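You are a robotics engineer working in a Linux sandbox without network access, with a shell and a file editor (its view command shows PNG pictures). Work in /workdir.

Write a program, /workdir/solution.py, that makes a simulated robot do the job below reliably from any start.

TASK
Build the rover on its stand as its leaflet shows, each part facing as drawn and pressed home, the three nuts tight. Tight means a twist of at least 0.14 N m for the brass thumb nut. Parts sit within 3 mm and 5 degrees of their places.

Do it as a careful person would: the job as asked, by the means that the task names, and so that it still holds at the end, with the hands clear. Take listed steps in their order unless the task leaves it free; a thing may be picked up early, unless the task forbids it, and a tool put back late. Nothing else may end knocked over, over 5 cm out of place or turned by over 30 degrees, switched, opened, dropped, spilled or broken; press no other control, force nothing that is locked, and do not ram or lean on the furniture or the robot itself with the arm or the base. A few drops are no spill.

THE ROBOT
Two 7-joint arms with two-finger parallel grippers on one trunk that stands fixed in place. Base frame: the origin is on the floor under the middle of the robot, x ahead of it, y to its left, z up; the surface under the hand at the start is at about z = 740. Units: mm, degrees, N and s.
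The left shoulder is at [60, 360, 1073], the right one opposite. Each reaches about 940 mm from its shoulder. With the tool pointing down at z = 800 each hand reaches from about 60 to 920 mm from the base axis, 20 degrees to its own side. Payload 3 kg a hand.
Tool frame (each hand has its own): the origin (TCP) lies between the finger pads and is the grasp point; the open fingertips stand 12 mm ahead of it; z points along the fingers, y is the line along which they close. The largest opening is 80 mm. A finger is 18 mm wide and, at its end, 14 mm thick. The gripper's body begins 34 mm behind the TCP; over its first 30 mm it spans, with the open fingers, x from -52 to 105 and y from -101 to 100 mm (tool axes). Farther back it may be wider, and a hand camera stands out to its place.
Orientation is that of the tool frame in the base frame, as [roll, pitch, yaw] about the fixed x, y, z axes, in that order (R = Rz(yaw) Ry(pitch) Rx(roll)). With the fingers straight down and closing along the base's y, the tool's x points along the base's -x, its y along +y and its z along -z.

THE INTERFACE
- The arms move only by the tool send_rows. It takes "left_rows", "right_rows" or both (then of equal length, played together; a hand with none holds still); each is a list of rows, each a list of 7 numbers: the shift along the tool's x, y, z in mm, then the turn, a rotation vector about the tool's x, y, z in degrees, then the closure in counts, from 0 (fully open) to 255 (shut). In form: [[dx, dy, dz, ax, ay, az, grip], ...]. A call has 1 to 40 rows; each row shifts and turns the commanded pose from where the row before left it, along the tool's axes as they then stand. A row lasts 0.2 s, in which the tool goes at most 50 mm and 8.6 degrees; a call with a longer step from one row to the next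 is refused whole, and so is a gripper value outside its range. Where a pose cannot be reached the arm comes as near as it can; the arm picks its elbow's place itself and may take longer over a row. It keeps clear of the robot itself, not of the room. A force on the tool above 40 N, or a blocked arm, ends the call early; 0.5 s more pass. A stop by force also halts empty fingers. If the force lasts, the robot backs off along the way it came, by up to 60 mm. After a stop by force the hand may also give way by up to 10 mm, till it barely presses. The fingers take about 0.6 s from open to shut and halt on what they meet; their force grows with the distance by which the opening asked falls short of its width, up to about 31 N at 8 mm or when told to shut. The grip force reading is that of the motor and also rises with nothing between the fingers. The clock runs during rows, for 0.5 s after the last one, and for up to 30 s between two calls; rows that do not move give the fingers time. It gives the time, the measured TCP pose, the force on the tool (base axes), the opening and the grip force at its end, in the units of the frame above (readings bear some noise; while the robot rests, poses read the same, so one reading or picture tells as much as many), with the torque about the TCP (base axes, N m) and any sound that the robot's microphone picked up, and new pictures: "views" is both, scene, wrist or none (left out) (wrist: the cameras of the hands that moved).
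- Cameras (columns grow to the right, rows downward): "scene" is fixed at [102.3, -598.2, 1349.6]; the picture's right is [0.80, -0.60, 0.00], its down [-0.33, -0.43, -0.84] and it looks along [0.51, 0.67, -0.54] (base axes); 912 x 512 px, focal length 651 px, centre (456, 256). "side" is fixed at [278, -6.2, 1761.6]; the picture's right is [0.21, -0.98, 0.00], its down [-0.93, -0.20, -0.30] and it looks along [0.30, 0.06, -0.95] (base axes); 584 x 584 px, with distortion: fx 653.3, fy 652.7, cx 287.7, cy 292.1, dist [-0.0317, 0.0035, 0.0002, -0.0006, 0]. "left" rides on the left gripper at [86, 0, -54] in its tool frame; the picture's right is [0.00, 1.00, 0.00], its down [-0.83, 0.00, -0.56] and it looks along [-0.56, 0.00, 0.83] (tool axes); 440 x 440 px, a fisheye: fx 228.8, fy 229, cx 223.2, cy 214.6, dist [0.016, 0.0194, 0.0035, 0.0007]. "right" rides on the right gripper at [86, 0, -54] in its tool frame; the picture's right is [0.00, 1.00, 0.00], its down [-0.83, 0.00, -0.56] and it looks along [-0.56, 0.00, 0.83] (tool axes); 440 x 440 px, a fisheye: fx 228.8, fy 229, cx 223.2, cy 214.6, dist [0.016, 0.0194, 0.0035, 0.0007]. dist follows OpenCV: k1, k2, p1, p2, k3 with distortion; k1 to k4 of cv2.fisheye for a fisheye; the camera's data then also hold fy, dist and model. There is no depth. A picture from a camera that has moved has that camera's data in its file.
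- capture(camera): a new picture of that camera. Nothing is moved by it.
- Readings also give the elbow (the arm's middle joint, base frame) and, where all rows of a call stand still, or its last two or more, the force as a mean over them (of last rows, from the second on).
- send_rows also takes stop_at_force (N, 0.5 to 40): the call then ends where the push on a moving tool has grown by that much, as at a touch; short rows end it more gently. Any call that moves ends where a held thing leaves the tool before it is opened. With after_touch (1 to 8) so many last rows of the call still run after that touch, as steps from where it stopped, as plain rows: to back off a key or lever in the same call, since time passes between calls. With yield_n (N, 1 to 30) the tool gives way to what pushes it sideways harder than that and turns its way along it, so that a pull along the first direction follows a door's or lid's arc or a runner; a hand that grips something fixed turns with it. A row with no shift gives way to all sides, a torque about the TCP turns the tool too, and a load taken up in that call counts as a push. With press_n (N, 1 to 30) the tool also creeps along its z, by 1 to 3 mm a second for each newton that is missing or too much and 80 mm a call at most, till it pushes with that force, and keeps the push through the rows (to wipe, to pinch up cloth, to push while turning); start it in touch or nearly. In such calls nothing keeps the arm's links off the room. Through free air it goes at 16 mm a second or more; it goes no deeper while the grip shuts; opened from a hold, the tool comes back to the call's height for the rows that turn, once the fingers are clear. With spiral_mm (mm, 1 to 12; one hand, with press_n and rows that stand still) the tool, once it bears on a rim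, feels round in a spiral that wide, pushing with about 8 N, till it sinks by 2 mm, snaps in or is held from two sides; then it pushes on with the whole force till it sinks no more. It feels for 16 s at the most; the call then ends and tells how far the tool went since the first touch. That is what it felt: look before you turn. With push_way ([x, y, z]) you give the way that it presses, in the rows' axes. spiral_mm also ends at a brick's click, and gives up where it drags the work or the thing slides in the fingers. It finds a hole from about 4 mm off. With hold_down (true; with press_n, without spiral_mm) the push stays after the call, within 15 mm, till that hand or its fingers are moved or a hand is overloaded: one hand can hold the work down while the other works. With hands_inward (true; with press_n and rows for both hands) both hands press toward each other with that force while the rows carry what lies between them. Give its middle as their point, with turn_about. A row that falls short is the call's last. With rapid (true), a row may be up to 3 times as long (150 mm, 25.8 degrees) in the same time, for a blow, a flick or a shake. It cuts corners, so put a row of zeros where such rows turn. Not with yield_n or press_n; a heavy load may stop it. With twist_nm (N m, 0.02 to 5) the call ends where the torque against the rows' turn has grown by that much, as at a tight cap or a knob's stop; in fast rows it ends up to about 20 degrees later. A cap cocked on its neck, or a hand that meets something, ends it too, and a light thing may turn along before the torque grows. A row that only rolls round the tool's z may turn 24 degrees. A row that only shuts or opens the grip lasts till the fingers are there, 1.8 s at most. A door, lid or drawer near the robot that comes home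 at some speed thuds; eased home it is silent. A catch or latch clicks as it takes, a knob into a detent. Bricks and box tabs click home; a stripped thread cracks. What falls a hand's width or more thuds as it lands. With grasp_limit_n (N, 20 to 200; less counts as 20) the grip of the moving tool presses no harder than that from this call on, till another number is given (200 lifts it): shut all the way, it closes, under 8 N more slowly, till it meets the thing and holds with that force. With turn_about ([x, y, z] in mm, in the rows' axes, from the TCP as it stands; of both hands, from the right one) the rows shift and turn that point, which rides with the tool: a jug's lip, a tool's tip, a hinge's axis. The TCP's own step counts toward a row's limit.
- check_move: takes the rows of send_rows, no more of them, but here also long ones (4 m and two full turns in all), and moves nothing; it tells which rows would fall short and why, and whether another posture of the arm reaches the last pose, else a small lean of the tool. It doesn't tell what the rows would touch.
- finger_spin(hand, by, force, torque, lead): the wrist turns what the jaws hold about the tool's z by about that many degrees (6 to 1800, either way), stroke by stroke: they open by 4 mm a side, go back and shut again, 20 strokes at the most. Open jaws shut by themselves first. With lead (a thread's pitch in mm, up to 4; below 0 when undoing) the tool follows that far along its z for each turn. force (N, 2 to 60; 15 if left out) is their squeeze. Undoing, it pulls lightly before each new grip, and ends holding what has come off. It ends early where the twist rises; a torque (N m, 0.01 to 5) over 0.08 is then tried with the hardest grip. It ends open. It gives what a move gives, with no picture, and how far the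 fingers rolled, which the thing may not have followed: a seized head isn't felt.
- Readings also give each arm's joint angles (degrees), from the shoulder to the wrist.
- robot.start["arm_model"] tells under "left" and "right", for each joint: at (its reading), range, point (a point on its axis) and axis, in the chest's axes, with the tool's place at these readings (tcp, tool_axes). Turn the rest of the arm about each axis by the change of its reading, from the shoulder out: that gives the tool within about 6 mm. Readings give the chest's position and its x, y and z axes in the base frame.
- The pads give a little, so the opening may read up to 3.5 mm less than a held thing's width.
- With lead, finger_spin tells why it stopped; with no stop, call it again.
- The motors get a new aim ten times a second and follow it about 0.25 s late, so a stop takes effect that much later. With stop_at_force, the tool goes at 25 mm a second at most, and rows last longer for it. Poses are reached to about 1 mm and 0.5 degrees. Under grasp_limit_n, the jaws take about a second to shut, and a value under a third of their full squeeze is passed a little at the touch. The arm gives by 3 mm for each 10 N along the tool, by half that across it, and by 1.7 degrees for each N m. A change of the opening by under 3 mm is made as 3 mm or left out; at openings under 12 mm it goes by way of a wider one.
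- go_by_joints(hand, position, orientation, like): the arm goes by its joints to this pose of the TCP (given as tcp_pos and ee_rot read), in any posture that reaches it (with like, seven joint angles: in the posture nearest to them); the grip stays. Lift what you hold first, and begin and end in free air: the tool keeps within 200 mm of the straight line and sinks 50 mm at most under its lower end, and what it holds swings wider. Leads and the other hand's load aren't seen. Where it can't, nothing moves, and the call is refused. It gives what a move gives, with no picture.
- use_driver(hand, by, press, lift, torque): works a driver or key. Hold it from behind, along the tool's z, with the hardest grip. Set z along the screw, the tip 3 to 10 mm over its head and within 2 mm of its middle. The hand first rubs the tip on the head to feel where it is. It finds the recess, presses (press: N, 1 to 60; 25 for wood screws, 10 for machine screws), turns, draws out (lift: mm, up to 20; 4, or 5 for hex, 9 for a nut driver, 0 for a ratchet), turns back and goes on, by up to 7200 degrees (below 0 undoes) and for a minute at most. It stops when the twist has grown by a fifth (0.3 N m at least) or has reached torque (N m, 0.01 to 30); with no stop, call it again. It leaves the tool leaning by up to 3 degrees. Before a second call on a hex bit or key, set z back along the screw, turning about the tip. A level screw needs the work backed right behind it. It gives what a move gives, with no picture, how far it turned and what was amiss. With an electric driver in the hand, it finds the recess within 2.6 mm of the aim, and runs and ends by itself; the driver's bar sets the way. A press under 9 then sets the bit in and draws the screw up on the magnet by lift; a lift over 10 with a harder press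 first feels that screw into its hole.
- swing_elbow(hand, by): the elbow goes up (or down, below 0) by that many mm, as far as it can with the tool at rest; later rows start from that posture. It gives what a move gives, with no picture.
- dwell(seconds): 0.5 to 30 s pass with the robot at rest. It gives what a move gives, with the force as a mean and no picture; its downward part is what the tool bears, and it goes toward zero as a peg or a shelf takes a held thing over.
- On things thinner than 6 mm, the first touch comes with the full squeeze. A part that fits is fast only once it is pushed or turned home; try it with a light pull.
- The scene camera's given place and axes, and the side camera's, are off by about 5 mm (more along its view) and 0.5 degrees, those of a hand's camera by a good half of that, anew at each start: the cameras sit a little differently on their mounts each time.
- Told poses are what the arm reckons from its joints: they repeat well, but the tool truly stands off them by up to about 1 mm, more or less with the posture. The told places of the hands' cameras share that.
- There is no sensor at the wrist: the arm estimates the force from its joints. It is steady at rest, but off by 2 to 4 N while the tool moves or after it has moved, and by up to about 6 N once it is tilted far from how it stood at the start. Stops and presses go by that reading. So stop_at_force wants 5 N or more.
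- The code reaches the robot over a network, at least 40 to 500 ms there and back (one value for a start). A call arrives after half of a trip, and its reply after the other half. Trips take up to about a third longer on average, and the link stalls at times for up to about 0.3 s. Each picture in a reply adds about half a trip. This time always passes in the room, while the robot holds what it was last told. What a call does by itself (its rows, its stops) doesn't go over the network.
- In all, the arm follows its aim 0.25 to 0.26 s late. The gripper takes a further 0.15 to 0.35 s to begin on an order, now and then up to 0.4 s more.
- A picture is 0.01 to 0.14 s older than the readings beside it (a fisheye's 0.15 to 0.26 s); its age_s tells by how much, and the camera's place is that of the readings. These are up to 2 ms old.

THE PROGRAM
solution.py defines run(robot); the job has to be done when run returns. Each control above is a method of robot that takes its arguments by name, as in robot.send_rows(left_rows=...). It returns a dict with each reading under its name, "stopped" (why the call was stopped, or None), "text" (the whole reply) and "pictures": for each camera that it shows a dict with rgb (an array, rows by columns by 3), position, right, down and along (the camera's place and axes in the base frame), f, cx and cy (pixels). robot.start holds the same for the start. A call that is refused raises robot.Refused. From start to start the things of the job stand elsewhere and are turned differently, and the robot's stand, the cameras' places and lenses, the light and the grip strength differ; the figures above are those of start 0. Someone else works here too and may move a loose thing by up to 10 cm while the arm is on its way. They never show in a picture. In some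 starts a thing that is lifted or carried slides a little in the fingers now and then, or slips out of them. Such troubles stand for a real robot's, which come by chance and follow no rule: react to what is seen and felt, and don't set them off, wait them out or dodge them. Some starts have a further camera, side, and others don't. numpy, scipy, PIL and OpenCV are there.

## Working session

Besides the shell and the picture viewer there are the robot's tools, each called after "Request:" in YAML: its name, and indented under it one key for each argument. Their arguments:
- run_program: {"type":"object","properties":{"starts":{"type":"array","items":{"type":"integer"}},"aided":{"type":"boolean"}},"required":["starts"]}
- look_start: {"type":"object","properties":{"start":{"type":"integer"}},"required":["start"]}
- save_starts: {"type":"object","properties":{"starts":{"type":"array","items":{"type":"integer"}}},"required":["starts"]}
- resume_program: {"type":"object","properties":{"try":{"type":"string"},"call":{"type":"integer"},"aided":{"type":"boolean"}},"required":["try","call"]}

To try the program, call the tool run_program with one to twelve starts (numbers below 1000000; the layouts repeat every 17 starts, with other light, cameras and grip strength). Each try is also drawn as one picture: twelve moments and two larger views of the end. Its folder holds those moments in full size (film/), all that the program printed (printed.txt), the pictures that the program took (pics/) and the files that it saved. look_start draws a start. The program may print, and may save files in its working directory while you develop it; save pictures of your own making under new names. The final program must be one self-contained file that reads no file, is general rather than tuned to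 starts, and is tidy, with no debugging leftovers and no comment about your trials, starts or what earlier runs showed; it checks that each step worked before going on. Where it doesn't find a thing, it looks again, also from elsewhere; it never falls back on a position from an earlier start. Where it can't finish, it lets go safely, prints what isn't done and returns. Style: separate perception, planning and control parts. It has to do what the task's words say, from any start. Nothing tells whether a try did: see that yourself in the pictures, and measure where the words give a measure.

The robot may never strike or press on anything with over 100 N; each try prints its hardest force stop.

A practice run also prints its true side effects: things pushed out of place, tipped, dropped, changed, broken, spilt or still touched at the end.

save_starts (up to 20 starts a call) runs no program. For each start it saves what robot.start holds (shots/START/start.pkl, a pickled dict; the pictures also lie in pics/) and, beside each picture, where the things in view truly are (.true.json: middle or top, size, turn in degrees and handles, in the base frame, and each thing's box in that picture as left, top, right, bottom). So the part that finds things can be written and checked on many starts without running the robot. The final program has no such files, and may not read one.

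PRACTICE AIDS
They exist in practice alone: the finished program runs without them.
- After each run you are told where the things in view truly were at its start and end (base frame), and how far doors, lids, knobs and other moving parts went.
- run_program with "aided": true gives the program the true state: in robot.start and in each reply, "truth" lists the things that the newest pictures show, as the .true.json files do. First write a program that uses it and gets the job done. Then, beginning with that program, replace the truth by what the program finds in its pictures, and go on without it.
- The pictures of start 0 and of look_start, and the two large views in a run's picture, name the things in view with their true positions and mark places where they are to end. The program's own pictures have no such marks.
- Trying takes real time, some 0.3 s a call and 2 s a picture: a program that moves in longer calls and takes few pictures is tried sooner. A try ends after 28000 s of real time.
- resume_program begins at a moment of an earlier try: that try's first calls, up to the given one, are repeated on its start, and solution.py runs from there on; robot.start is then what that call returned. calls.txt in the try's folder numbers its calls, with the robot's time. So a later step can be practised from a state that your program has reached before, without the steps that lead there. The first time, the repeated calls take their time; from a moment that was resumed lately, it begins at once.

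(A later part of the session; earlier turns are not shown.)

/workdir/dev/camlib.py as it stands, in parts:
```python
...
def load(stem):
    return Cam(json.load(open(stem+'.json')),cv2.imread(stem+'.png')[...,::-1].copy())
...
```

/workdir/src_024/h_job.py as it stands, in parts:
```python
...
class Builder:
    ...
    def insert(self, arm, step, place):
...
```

View /tmp/takes_0.png

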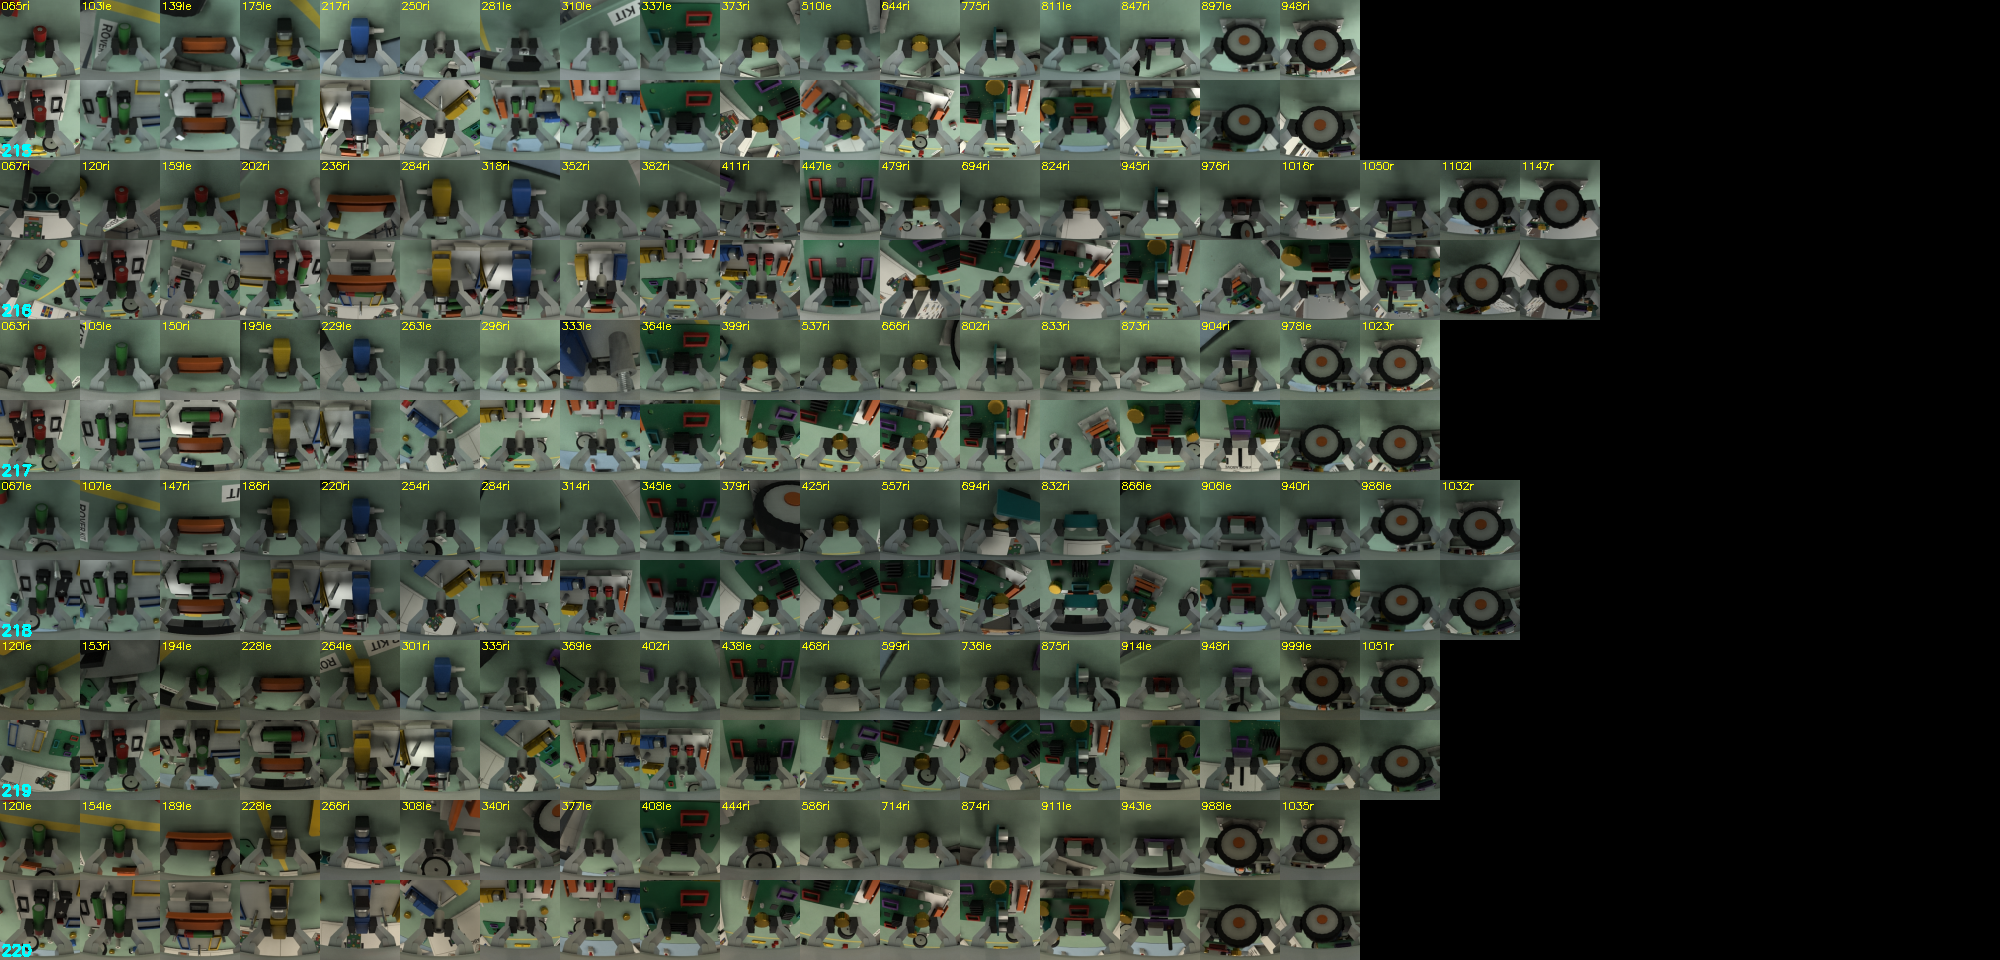

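View /tmp/takes_1.png

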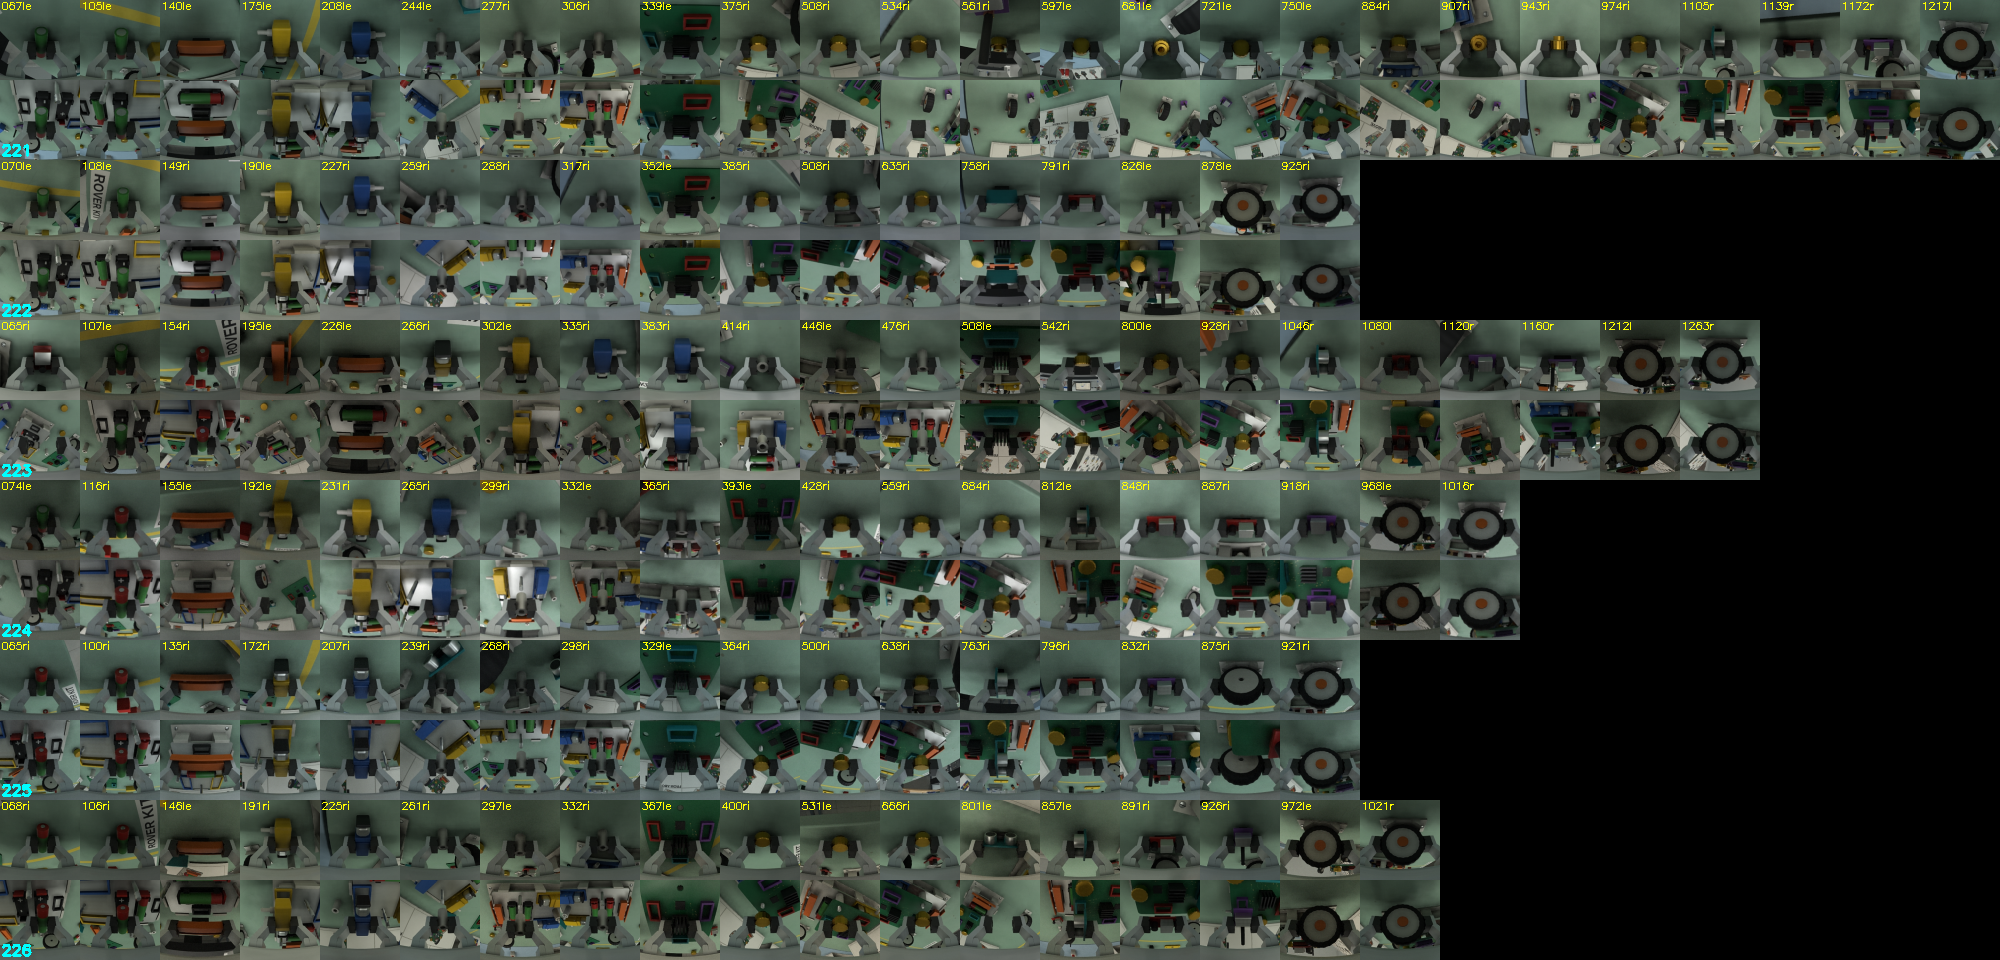

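```bash
cd /workdir; cat > dev/strip.py <<'E'
import sys,glob,os,cv2,numpy as np,json
sys.path.insert(0,'dev')
d,a,b=sys.argv[1],int(sys.argv[2]),int(sys.argv[3]); S=int(sys.argv[4]) if len(sys.argv)>4 else 240
def tcp(j):
    R=np.array([j['right'],j['down'],j['along']]).T
    C=np.array([[0,1,0],[-.83,0,-.56],[-.56,0,.83]]).T
    T=R@np.linalg.inv(C)
    return np.array(j['position'])-T@[86,0,-54],T[:,2]
ps=sorted(glob.glob('runs/'+d+'/pics/*.png'),key=lambda p:int(os.path.basename(p).split('_')[0]))
ims=[]
for p in ps:
    n=int(os.path.basename(p).split('_')[0])
    if a<=n<=b:
        im=cv2.resize(cv2.imread(p)[40:400,40:400],(S,S),interpolation=cv2.INTER_AREA); t,z=tcp(json.load(open(p[:-4]+'.json')))
        cv2.putText(im,os.path.basename(p)[:-4][:6]+' %d %d %d t%d'%(*t,np.degrees(np.arccos(-z[2]/np.linalg.norm(z)))),(3,14),0,0.42,(0,255,255),1); ims.append(im)
W=1920//S
ims+=[np.zeros_like(ims[0])]*(-len(ims)%W)
cv2.imwrite('/tmp/strip.png',np.vstack([np.hstack(ims[i:i+W]) for i in range(0,len(ims),W)]))
print(len(ims))
E
python3 dev/strip.py 024_start221 498 760
```

```text
56
```

View /tmp/strip.png

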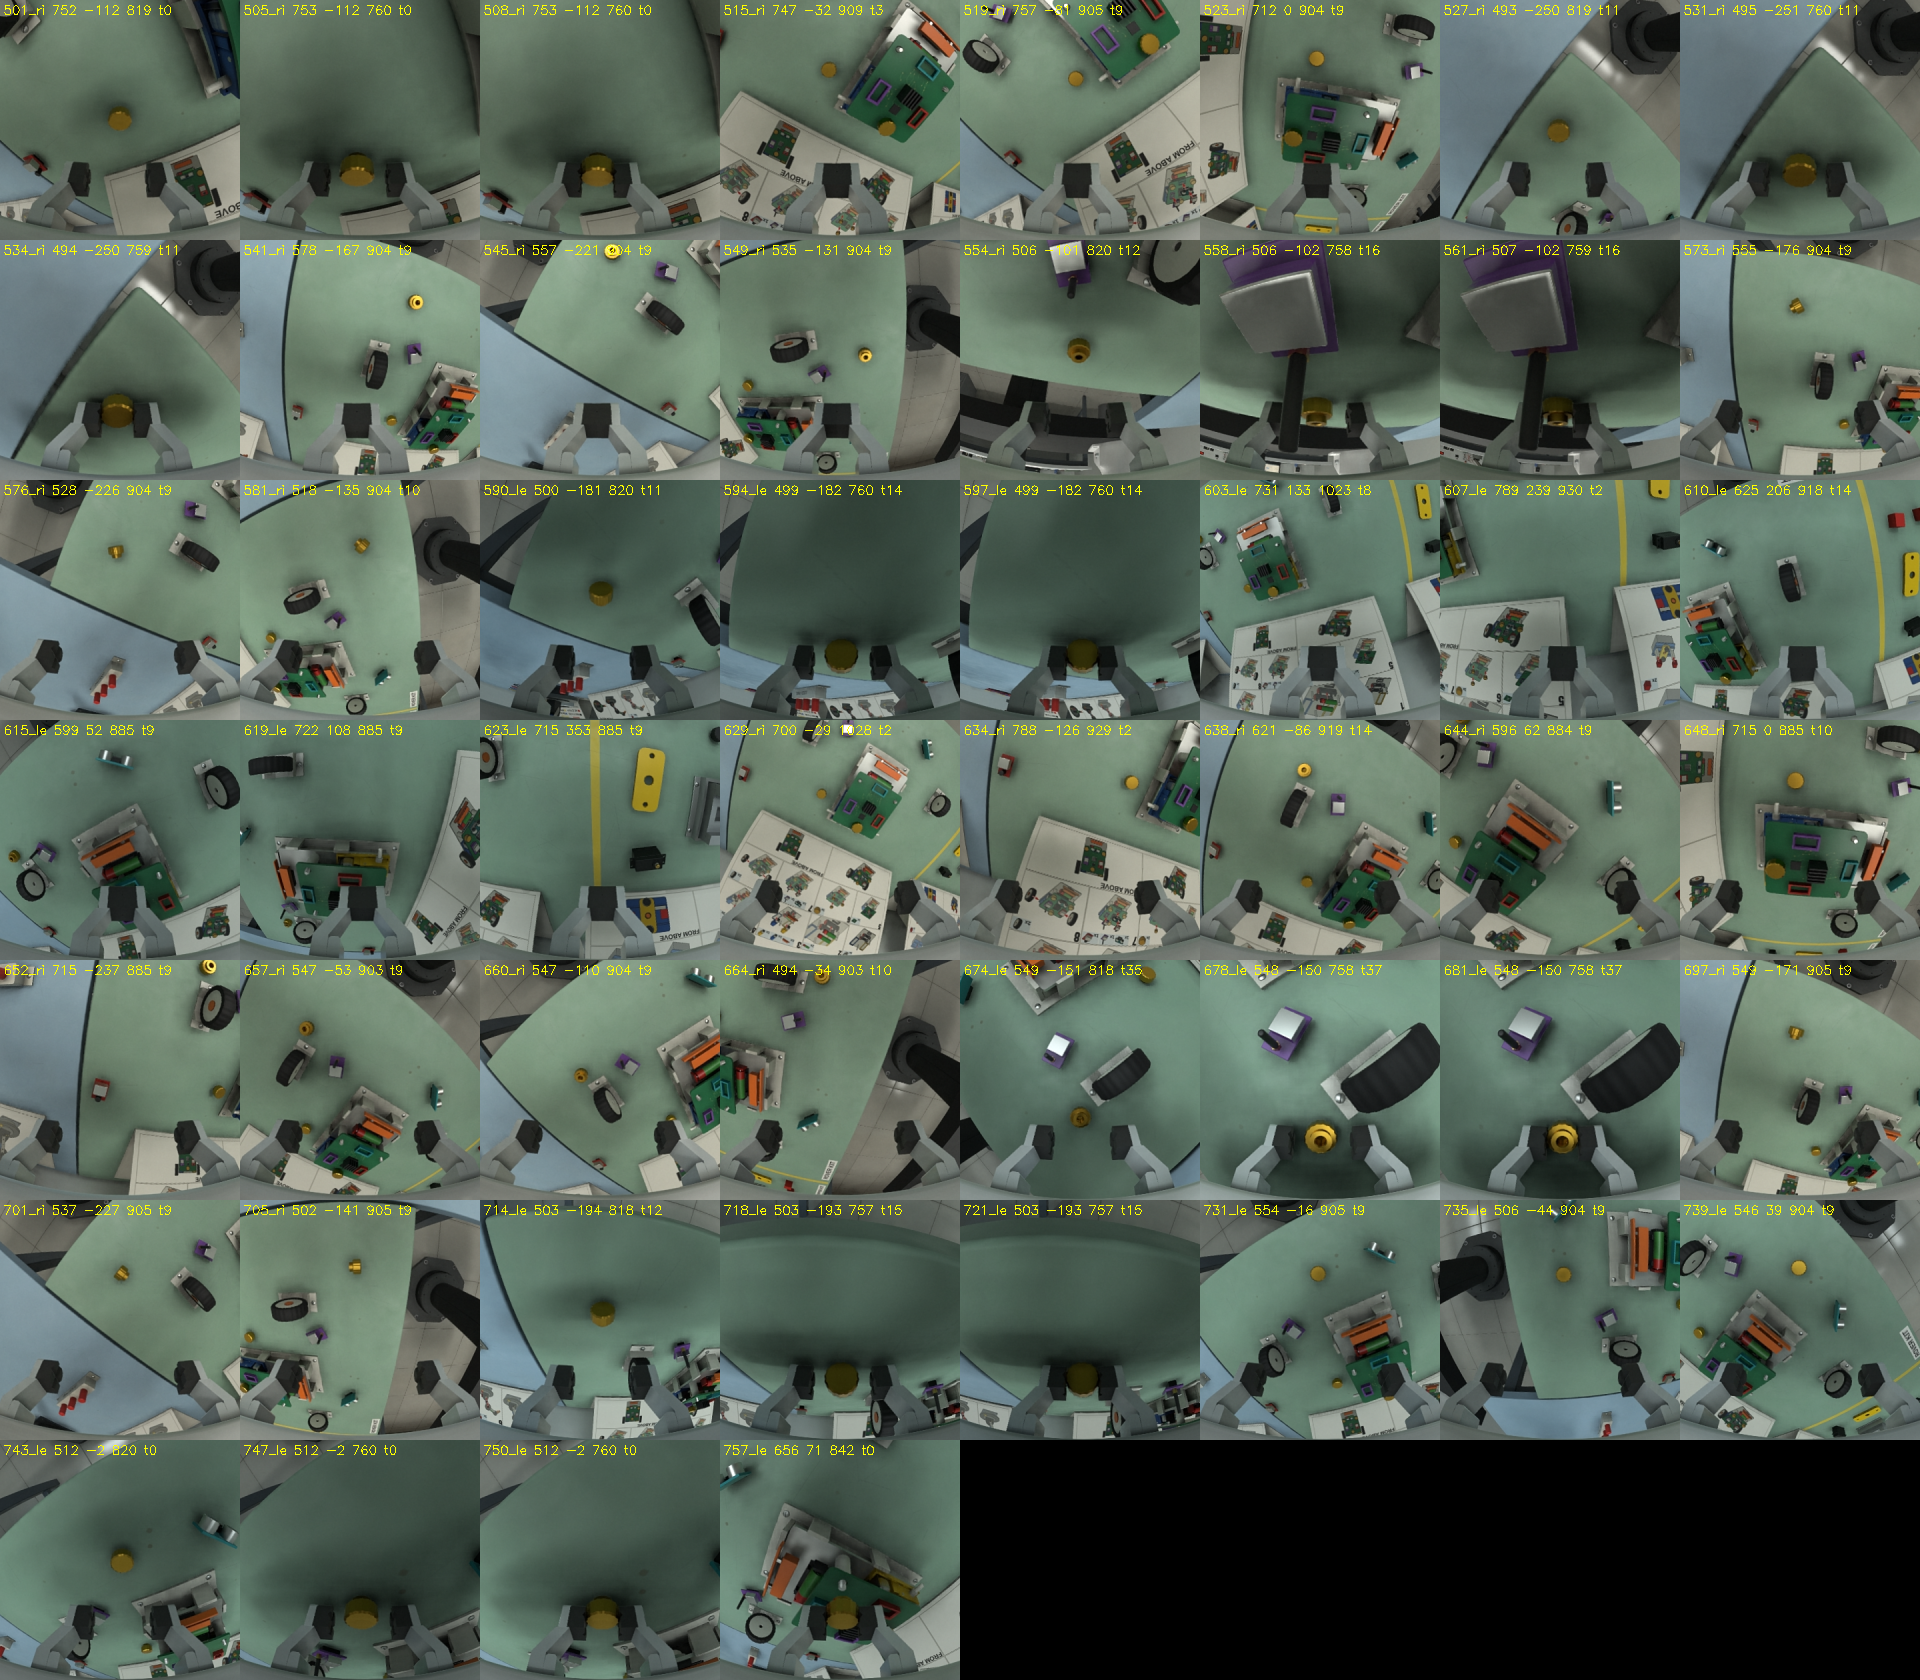

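```bash
cd /workdir; sed -n 1,480p solution.py
```

```text
import contextlib
import functools
import itertools
import math

import cv2
import numpy as np
from scipy.ndimage import maximum_filter1d, minimum_filter1d
from scipy.spatial import ConvexHull
from scipy.spatial.transform import Rotation

# ----------------------------------------------------------------------------
# Geometry.  A pose is a 4 x 4 matrix; lengths are in mm, angles in degrees.
# ----------------------------------------------------------------------------

UP = np.array([0.0, 0.0, 1.0])


def shift(x=0.0, y=0.0, z=0.0):
    pose = np.eye(4)
    pose[:3, 3] = x, y, z
    return pose


def turn(x=0.0, y=0.0, z=0.0):
    """The pose that turns by a rotation vector."""
    pose = np.eye(4)
    pose[:3, :3] = cv2.Rodrigues(np.radians([float(x), float(y), float(z)]))[0]
    return pose


def nudge(step):
    """The pose for six numbers: a shift and a rotation vector."""
    pose = turn(*step[3:6])
    pose[:3, 3] = step[:3]
    return pose


def six(pose):
    """The inverse of nudge."""
    return np.r_[pose[:3, 3], Rotation.from_matrix(pose[:3, :3]).as_rotvec(degrees=True)]


def inverse(pose):
    out = np.eye(4)
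    out[:3, :3] = pose[:3, :3].T
    out[:3, 3] = -pose[:3, 3] @ pose[:3, :3]
    return out


def carry(pose, points):
    return np.asarray(points, float) @ pose[:3, :3].T + pose[:3, 3]


def placed(pose, position):
    """The same orientation at another position."""
    out = pose.copy()
    out[:3, 3] = position
    return out


def moved(pose, vector):
    return placed(pose, pose[:3, 3] + vector)


def raised(pose, height):
    return moved(pose, height * UP)


def spun(pose, point, angle):
    """A pose turned about the upright line through a point."""
    return shift(*point) @ turn(z=angle) @ shift(*-np.asarray(point)) @ pose


def apart(a, b):
    """The distance and the angle between two poses."""
    way = six(inverse(a) @ b)
    return length(way[:3]), length(way[3:])


def heading(vector):
    return math.degrees(math.atan2(vector[1], vector[0]))


def wrap(angle):
    return (angle + 180.0) % 360.0 - 180.0


def length(vector):
    return float(np.linalg.norm(vector))


def dot(a, b):
    """The scalar product along the last axis, which is kept."""
    return (a * b).sum(-1, keepdims=True)


def unit(vectors):
    return vectors / np.sqrt(dot(vectors, vectors) + 1e-18)


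def across(vectors, axis):
    """What is left of vectors without their share along a unit axis."""
    return vectors - dot(vectors, axis) * axis


def angle_between(a, b):
    return np.degrees(np.arccos(np.clip(dot(unit(a), unit(b))[..., 0], -1, 1)))


def first(pair):
    return pair[0]


# ----------------------------------------------------------------------------
# The kit.  Shapes are lists of solids.  A part's frame has its origin in the
# middle of its underside and the axes of the rover: x to the rear, z up.
# ----------------------------------------------------------------------------

# Colours as multiples of the colour of the bench.
COLOURS = dict(
    bench=(1, 1, 1), vague=(1, 1, 1), plate=(1.15, .98, 1.08), tab=(1.35, 1.12, 1.2), black=(.33, .28, .32),
    white=(1.5, 1.28, 1.36), yellow=(1.62, 1.14, .35), blue=(.48, .68, 1.28), red=(1.15, .33, .31), orange=(1.65, .75, .33),
    green=(.62, 1.02, .56), board=(.33, .65, .49), teal=(.27, .65, .72), purple=(.72, .42, .87), brass=(1.25, .85, .32),
    steel=(1.08, .94, 1), finger=(1.1, .98, 1.1), hole=(.36, .32, .32))
MATERIALS = list(COLOURS)
VAGUE = MATERIALS.index("vague")


class Solid:
    """A box, or a cylinder along its own z."""

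    def __init__(self, material, pose, half, round_=False):
        self.material, self.pose, self.half, self.round = MATERIALS.index(material), pose, np.array(half, float), round_


def about(middle, size):
    return middle - size / 2, middle + size / 2


def box(material, x, y, z):
    low, high = np.sort([x, y, z]).T
    return Solid(material, shift(*(low + high) / 2), (high - low) / 2)


def rod(material, radius, x, y, z):
    """A cylinder along that one of x, y, z which is given as a span."""
    axis = [isinstance(value, tuple) for value in (x, y, z)].index(True)
    pose = shift(np.mean(x), np.mean(y), np.mean(z)) @ (turn(y=90), turn(x=90), turn())[axis]
    return Solid(material, pose, (radius, radius, np.ptp((x, y, z)[axis]) / 2), True)


def socket(material, x, y, inner, wall, z):
    return ([box(material, about(x + s * (inner[0] + wall) / 2, wall), about(y, inner[1] + 2 * wall), z) for s in (-1, 1)]
            + [box(material, about(x, inner[0]), about(y + s * (inner[1] + wall) / 2, wall), z) for s in (-1, 1)])


def slab(material, x, y, z):
    """A plate whose rounded corners are left out of any comparison."""
    return [box(material, x, y, z)] + [rod("vague", 2.5, a, b, (z[0], z[1] + 0.1))
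                                       for a in (x[0] + 1, x[1] - 1) for b in (y[0] + 1, y[1] - 1)]


STUDS = ((58, 0), (-24, 41), (-24, -41))
STUD_TOP = 37.8
BENCH_TOP = 740.0
CHASSIS_HEIGHT = 30.0
CRADLE_HEIGHT = 31.0


def chassis_shape():
    shape = slab("plate", (-80, 80), (-51, 51), (-3, 0)) + socket("black", -69, 0, (10.7, 22.8), 2.6, (0, 6.2))
    for x in (-40, -8):
        shape += [box("black", about(x, 20.7), about(0, 52.7), (0, 2.1)), box("white", about(x + 1, 3), about(12, 6), (0, 2.3)),
                  box("white", about(x, 8), about(-12, 2), (0, 2.3)), box("white", about(x, 2), about(-12, 8), (0, 2.3))]
        for s, colour in ((1, "black"), (-1, "red")):
            shape.append(box(colour, about(x, 13.7), about(s * 27.3, 3.2), (0, 12.7)))
            shape += [box("black", about(x + t * 9, 2.9), about(s * 17.5, 6.7), (0, 9.2)) for t in (-1, 1)]
    for s, colour in ((1, "yellow"), (-1, "blue")):
        shape += socket(colour, 44, s * 38, (64.3, 19.4), 3.4, (0, 5.2))
    return shape + [rod("steel", 2.7, x, y, (0, STUD_TOP)) for x, y in STUDS]


def stand_shape():
    """The stand has the frame of a chassis that sits in the middle of it."""
    shape = [box("tab", about(82.5, 4.6), about(0, 40), (-25, 2.6)), box("tab", (-100, 100), about(0, 111.4), (-28, -25))]
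    for s in (-1, 1):
        shape.append(box("tab", about(-82.5, 4.6), about(s * 32, 24), (-25, 2.6)))
        shape += [box("tab", about(x, 20), about(s * 53.8, 4.6), (-25, 2.6)) for x in (-55, 15)]
    return shape


def battery_shape():
    return [rod("green", 7, 0, (-10.8, 25), 7), rod("red", 7, 0, (-23.8, -10.8), 7),
            rod("steel", 2.3, 0, (-25, -23.8), 7), rod("steel", 5, 0, (25, 25.2), 7)]


def motor_shape(colour, side):
    can = rod("steel", 1, (-28.5, -12), 0, 11)
    can.half[:2] = 9.5, 8.5
    return [box(colour, (-4, 32), about(0, 19), (0, 22)), box(colour, (-12, -4), about(0, 18.5), (0, 20)), can,
            box("black", (-32, -28.5), about(0, 15), about(11, 20)),
            rod("tab", 3.6, 20.2, (side * 9, side * 16.3), 12), rod("tab", 2.3, 20.2, (side * 16.3, side * 27.5), 12)]


def bumper_shape():
    return [box("orange", about(0, 13.6), about(0, 55.6), (7.6, 17)), box("black", about(0, 10), about(0, 22), (0, 7.6)),
            box("orange", (-13.9, -11.4), about(0, 75.3), (8.5, 16.8))] + [
                rod("steel", 2.3, (-11.4, -6.8), y, 12.3) for y in (-20, 20)]


def sleeve_shape():
    return [rod("white", 7.1, 0, 0, (0, 28)), rod("hole", 3.2, 0, 0, (-0.1, 28.1))]


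def deck_shape():
    shape = slab("board", (-56, 56), (-50, 50), (0, 2.2)) + socket("teal", -44, 0, (10, 22.1), 3.3, (2.2, 8.5))
    shape += socket("red", 12, 33, (22.1, 10), 3.3, (2.2, 8.5)) + socket("purple", 12, -33, (22.1, 10), 3.3, (2.2, 8.5))
    shape += [box("black", about(-3.8, 20), about(0, 20), (2.2, 20.3)), box("black", about(20, 12), about(0, 12), (2.2, 3.7))]
    return shape + [rod("plate", 3.4, x - 16, y, (-0.05, 2.25)) for x, y in STUDS]


def nut_shape():
    return [rod("brass", 10.8, 0, 0, (5.3, 15.5)), rod("brass", 6.9, 0, 0, (0, 5.3))]


def module_shape(colour, can, post):
    return [box(colour, about(0, 33.7), about(0, 21.8), (7.4, 10)), box("black", about(0, 22), about(0, 10), (0, 7.4)),
            box("steel", about(can[0], can[1]), about(0, can[2]), (10, can[3])), rod("black", post[1], post[0], 0, (10, post[2]))]


def sensor_shape():
    shape = [box("teal", (4.4, 7), about(0, 43.4), (7.6, 28)), box("black", about(1.4, 10), about(0, 22), (0, 7.6))]
    for y in (-13.1, 13.1):
        shape += [rod("steel", 7.8, (-6.4, 4.4), y, 18.3), rod("hole", 6.5, (-6.5, -6.4), y, 18.3)]
    return shape


def wheel_shape():
    """The wheel's origin is its centre; the hub faces -y."""
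    return [rod("black", 27.8, 0, about(0, 17.6), 0), rod("white", 20.8, 0, about(0, 18), 0),
            rod("orange", 7, 0, (-9.8, 0), 0), rod("hole", 1.2, 0, (0, 9.1), 0)]


def cradle_shape():
    """The cradle has the frame of the wheel that stands in it."""
    return [box("plate", (-36, 36), (-14, 14), (-31, -28))] + [
        box("plate", (s * 15, s * 24), (-14, 14), (-28, -21)) for s in (-1, 1)]


def finger_shape(width):
    shape = []
    for s in (-1, 1):
        near, pad, back = s * width / 2, s * (width / 2 + 8.5), s * (width / 2 + 14)
        shape += [box("black", (-9, 9), (near, pad), (-6, 12)), box("finger", (-9, 9), (pad, back), (-6, 12)),
                  Solid("finger", shift(0, near + s * 16, -13) @ turn(x=s * 30), (10, 3.5, 10)),
                  box("finger", (-10.5, 10.5), (near + s * 13, near + s * 25), (-36, -22))]
    return shape


HAND = [box("finger", (-16, 16), (-95, 95), (-38, -34)), box("finger", (-19.5, 19.5), (-100, 100), (-58, -38)),
        box("finger", (-26, 26), (-104, 104), (-110, -58)), box("black", (-52, 26), (-18, 18), (-85, -47)),
        box("black", (68, 105), (-15, 15), (-74, -37)), box("black", (28, 86), (-10, 10), (-100, -58)),
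        box("finger", (-55, 55), (-55, 55), (-260, -100))]
SHAPES = {
    "chassis": chassis_shape(), "stand": stand_shape(), "battery": battery_shape(), "bumper": bumper_shape(), "sleeve": sleeve_shape(),
    "yellow motor": motor_shape("yellow", 1), "blue motor": motor_shape("blue", -1), "deck": deck_shape(),
    "nut": nut_shape(), "sensor": sensor_shape(), "wheel": wheel_shape(), "cradle": cradle_shape(),
    "cradled wheel": wheel_shape() + cradle_shape(),
    "radio": module_shape("purple", (-3.5, 16.6, 17.6, 18), (12, 2.1, 39.5)),
    "driver": module_shape("red", (-4.5, 15, 18, 20.2), (10.5, 4.3, 20.2))}
ROUND = {"battery": 1, "wheel": 1, "sleeve": 2, "nut": 2}
MODULES = "sensor", "driver", "radio"


def stands_on_end(kind, pose):
    """Whether a part looks the same when it is turned about the upright."""
    return kind in ROUND and abs(pose[2, ROUND[kind]]) > 0.99


def surface(shape, spacing):
    """Points all over a shape."""
    clouds = []
    for solid in shape:
        if solid.material != VAGUE:
            axes = [np.linspace(-1, 1, int(2 * half / spacing) + 2) for half in solid.half]
            points = np.vstack([np.stack(np.meshgrid(*axes[:k], (-1, 1), *axes[k + 1:]), -1).reshape(-1, 3) for k in range(3)])
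            if solid.round:
                points[:, :2] *= (np.abs(points[:, :2]).max(1) / (np.hypot(points[:, 0], points[:, 1]) + 1e-9))[:, None]
            clouds.append(carry(solid.pose, points * solid.half))
    return np.vstack(clouds).astype(np.float32)


@functools.lru_cache(maxsize=None)
def cloud(kind, spacing):
    return surface(SHAPES[kind], spacing)


@functools.lru_cache(maxsize=None)
def centre_of_mass(kind):
    solids = [solid for solid in SHAPES[kind] if solid.material != VAGUE]
    return np.average([solid.pose[:3, 3] for solid in solids], 0, [solid.half.prod() for solid in solids])


@functools.lru_cache(maxsize=None)
def hull(kind):
    return ConvexHull(cloud(kind, 1.5) - centre_of_mass(kind))


def poise(kind, pose):
    """How high a part's centre of mass lies above its lowest point."""
    return -(hull(kind).points[hull(kind).vertices] @ pose[2, :3]).min()


def grounded(kind, pose):
    """A part's pose, raised or lowered till it touches the bench."""
    return raised(pose, BENCH_TOP + poise(kind, pose) - carry(pose, centre_of_mass(kind))[2])


def leaning(kind, pose):
    """The angle by which a part is off the upright."""
    return abs(angle_between(pose[:3, 1], UP) - 90) if ROUND.get(kind) == 1 else angle_between(pose[:3, 2], UP)


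def has_fallen(kind, pose):
    return leaning(kind, pose) > 8 or abs(carry(pose, centre_of_mass(kind))[2] - BENCH_TOP - poise(kind, np.eye(4))) > 4


@functools.lru_cache(maxsize=None)
def rests(kind):
    """The different poses in which a part can lie on the bench, the upright one first."""
    def look(pose):
        if kind not in ROUND:
            return pose[2, :3]
        return abs(pose[2, 2]) if kind == "sleeve" else pose[2, ROUND[kind]]

    tips = [turn(z=yaw) @ turn(x=5) @ turn(z=-yaw) for yaw in range(0, 360, 30)]
    faces = [turn(*Rotation.align_vectors(-UP, face[:3])[0].as_rotvec(degrees=True)) for face in hull(kind).equations]
    found = [np.eye(4)]
    for pose in sorted(faces, key=lambda pose: poise(kind, pose)):
        if all(length(look(pose) - look(other)) > 0.2 for other in found):
            if min(poise(kind, tip @ pose) for tip in tips) > poise(kind, pose) - 0.1:
                found.append(pose)
    return [grounded(kind, pose) for pose in found]


@functools.lru_cache(maxsize=None)
def lean_at_rest(kind, up):
    """How far off the upright a part ends when it is let go on the bench; up is the upright in its frame till then."""
    up, corners = unit(np.array(up)), hull(kind).points[hull(kind).vertices]
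    ways = unit(np.array([way for way in itertools.product(range(-2, 3), repeat=3) if any(way)], float))
    while True:
        ups = np.vstack([up, unit(up + 0.035 * unit(across(ways, up)))])
        best = ((corners @ ups.T).min(0) + 0.003 * np.eye(len(ups))[0]).argmax()
        if not best:
            return abs(angle_between(up, np.eye(3)[1]) - 90) if ROUND.get(kind) == 1 else angle_between(up, UP)
        up = ups[best]


class Step:
    """One part of the leaflet: its seat in the chassis's frame, and the way that it goes in.

    It can first touch at the distance entry from its seat; nearer than inside it has found its socket."""

    def __init__(self, name, kind, seat, entry, inside, snaps=False, way=(0, 0, -1)):
        self.name, self.kind, self.seat, self.entry, self.inside = name, kind, seat, entry, inside
        self.snaps, self.lies_loose, self.way = snaps, not snaps and kind != "nut", np.array(way, float)


STUD_NAMES = "rear", "left", "right"
STEPS = [
    Step("front battery", "battery", shift(-40, 0, 2.1), 11, 5.5, True),
    Step("rear battery", "battery", shift(-8, 0, 2.1), 11, 5.5, True),
    Step("bumper", "bumper", shift(-68.5, 0, 0.3), 6.5, 3.8, True),
    Step("yellow motor", "yellow motor", shift(44, 38, 0), 5.5, 3.2, True),
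    Step("blue motor", "blue motor", shift(44, -38, 0), 5.5, 3.2, True),
    *(Step(name + " sleeve", "sleeve", shift(*stud), STUD_TOP, 1.5) for name, stud in zip(STUD_NAMES, STUDS)),
    Step("deck", "deck", shift(16, 0, 28), 10, 2.2),
    *(Step(name + " nut", "nut", shift(*stud, 30.2), 8, 8) for name, stud in zip(STUD_NAMES, STUDS)),
    Step("sensor", "sensor", shift(-29.4, 0, 30.6), 6.5, 3.8, True),
    Step("driver module", "driver", shift(28, 33, 30.6), 6.5, 3.8, True),
    Step("radio module", "radio", shift(28, -33, 30.6), 6.5, 3.8, True),
    Step("left wheel", "wheel", shift(64, 62.5, 11.5) @ turn(z=180), 12, 6, True, (0, -1, 0)),
    Step("right wheel", "wheel", shift(64, -62.5, 11.5), 12, 6, True, (0, 1, 0))]

# Where the fingers may hold each part: the middle of the pinch, the yaw of the tool, the width between the fingers,
# and how far the fingertips may reach past the middle, best first.
PINCHES = {
    "battery": [((0, 0, 7), 90, 14, (3.5, 2.3, 1.2))],
    "bumper": [((1.5, 0, 12.3), 0, 55.6, (5, 3)), ((-3.55, 0, 12.3), 90, 20.7, (5, 3))],
    "yellow motor": [((2, 0, 14), 0, 19, (6, 3.5))],
    "blue motor": [((2, 0, 14), 0, 19, (6, 3.5))],
    "sleeve": [((0, 0, 20), 0, 14.2, (6, 3))],
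    "deck": [((-3.8, 0, 14), 90, 20, (5.5, 3.5)), ((-3.8, 0, 14), 0, 20, (4, 2))],
    "nut": [((0, 0, 10.4), 0, 21.6, (2.8, 1.5, 0))],
    "sensor": [((0.3, 0, 19), 90, 13.4, (5.5, 3)), ((5.7, 0, 23), 0, 43.4, (4, 2))],
    **dict.fromkeys(("driver", "radio"), [((x, 0, 8.7), yaw, width, (4.5, 2.5))
                                          for x, yaw, width in ((0, 90, 33.7), (3.5, 0, 21.8), (7, 0, 21.8))]),
    "wheel": [((0, -2, 0), 90, 55.6, (6.5, 4)), ((0, -5, 0), 90, 55.6, (5, 2.5))]}

# Where a part that can lean in its socket may be pressed level, best first.
TOPS = {"radio": [(x, 0, 18) for x in (-4.5, -7, -9)]}


# ----------------------------------------------------------------------------
# Perception: pictures, drawing of shapes, fitting of drawn shapes to pictures
# ----------------------------------------------------------------------------


FAR = 1e4
SHARPNESS = 0.8


class Lens:
    """The fisheye of a hand camera, with two by two rays for each pixel."""

    def __init__(self, data):
        self.focal = np.array([data["f"], data.get("fy", data["f"])], float)
        self.centre = np.array([data["cx"], data["cy"]], float)
        self.dist = np.asarray(data["dist"], float)
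        self.rows, self.cols = data["rgb"].shape[:2]
        row, col = np.mgrid[:2 * self.rows, :2 * self.cols]
        fine = (np.dstack([col, row]) + np.random.default_rng(0).random(col.shape + (2,))) / 2 - 0.5
        row, col = np.mgrid[:self.rows, :self.cols]
        self.rays = {1: self.ray(np.dstack([col, row])).astype(np.float32), 2: self.ray(fine).astype(np.float32)}

    def pixel(self, points):
        radial = np.hypot(points[..., 0], points[..., 1]) + 1e-9
        angle = np.arctan2(radial, points[..., 2])
        return points[..., :2] * (self._bend(angle) / radial)[..., None] * self.focal + self.centre

    def ray(self, pixels):
        flat = (np.asarray(pixels, float) - self.centre) / self.focal
        bent = np.hypot(flat[..., 0], flat[..., 1]) + 1e-9
        angles = np.linspace(0, 1.6, 3200)
        angle = np.interp(bent, self._bend(angles), angles)
        return np.concatenate([flat * (np.sin(angle) / bent)[..., None], np.cos(angle)[..., None]], -1)

    def _bend(self, angle):
        square, k = angle * angle, self.dist
        return angle * (1 + square * (k[0] + square * (k[1] + square * (k[2] + square * k[3]))))


class Drawing:
    """Solids cast into a window (left, top, right, bottom) of a picture.

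    scene lists (shape, pose in the camera's frame).  For each ray, face holds the number of the face that it meets
    (0 for none) and depth how far away that is."""

    CORNERS = np.array([c for c in itertools.product((-1, 0, 1), repeat=3)], float)

    def __init__(self, lens, scene, window, fineness):
        self.window, self.fineness = window, fineness
        left, top, right, bottom = (fineness * edge for edge in window)
        self.rays = lens.rays[fineness][top:bottom, left:right]
        self.face = np.zeros(self.rays.shape[:2], np.int32)
        self.depth = np.full(self.rays.shape[:2], FAR, np.float32)
        self.solids = [(owner, solid, pose @ solid.pose) for owner, (shape, pose) in enumerate(scene) for solid in shape]
        for number, (_, solid, pose) in enumerate(self.solids):
            outline = (lens.pixel(carry(pose, self.CORNERS * solid.half)) + 0.5) * fineness - (left, top)
            slack = 2 + 0.04 * np.ptp(outline, axis=0).max()
            (x0, y0), (x1, y1) = np.maximum(outline.min(0) - slack, 0).astype(int), (outline.max(0) + slack).astype(int)
            area = np.s_[y0:max(y1, 0), x0:max(x1, 0)]
            if self.depth[area].size:
                depth, side = self._cast(solid, pose, self.rays[area])
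                nearer = depth < self.depth[area]
                self.depth[area][nearer] = depth[nearer]
                self.face[area][nearer] = side[nearer] + (1 + 3 * number)
        self.owner = np.array([-1] + [owner for owner, _, _ in self.solids for _ in range(3)])
        self.material = np.array([0] + [solid.material for _, solid, _ in self.solids for _ in range(3)])

    @staticmethod
    def _cast(solid, pose, rays):
        start = (-pose[:3, 3] @ pose[:3, :3] / solid.half).astype(np.float32)
        way = np.tensordot((pose[:3, :3] / solid.half).T.astype(np.float32), rays, (1, 2))
        with np.errstate(all="ignore"):
            pace = 1 / way
            middle, spread = -start[:, None, None] * pace, np.abs(pace)
            enter, leave = middle - spread, middle + spread
            if solid.round:
```

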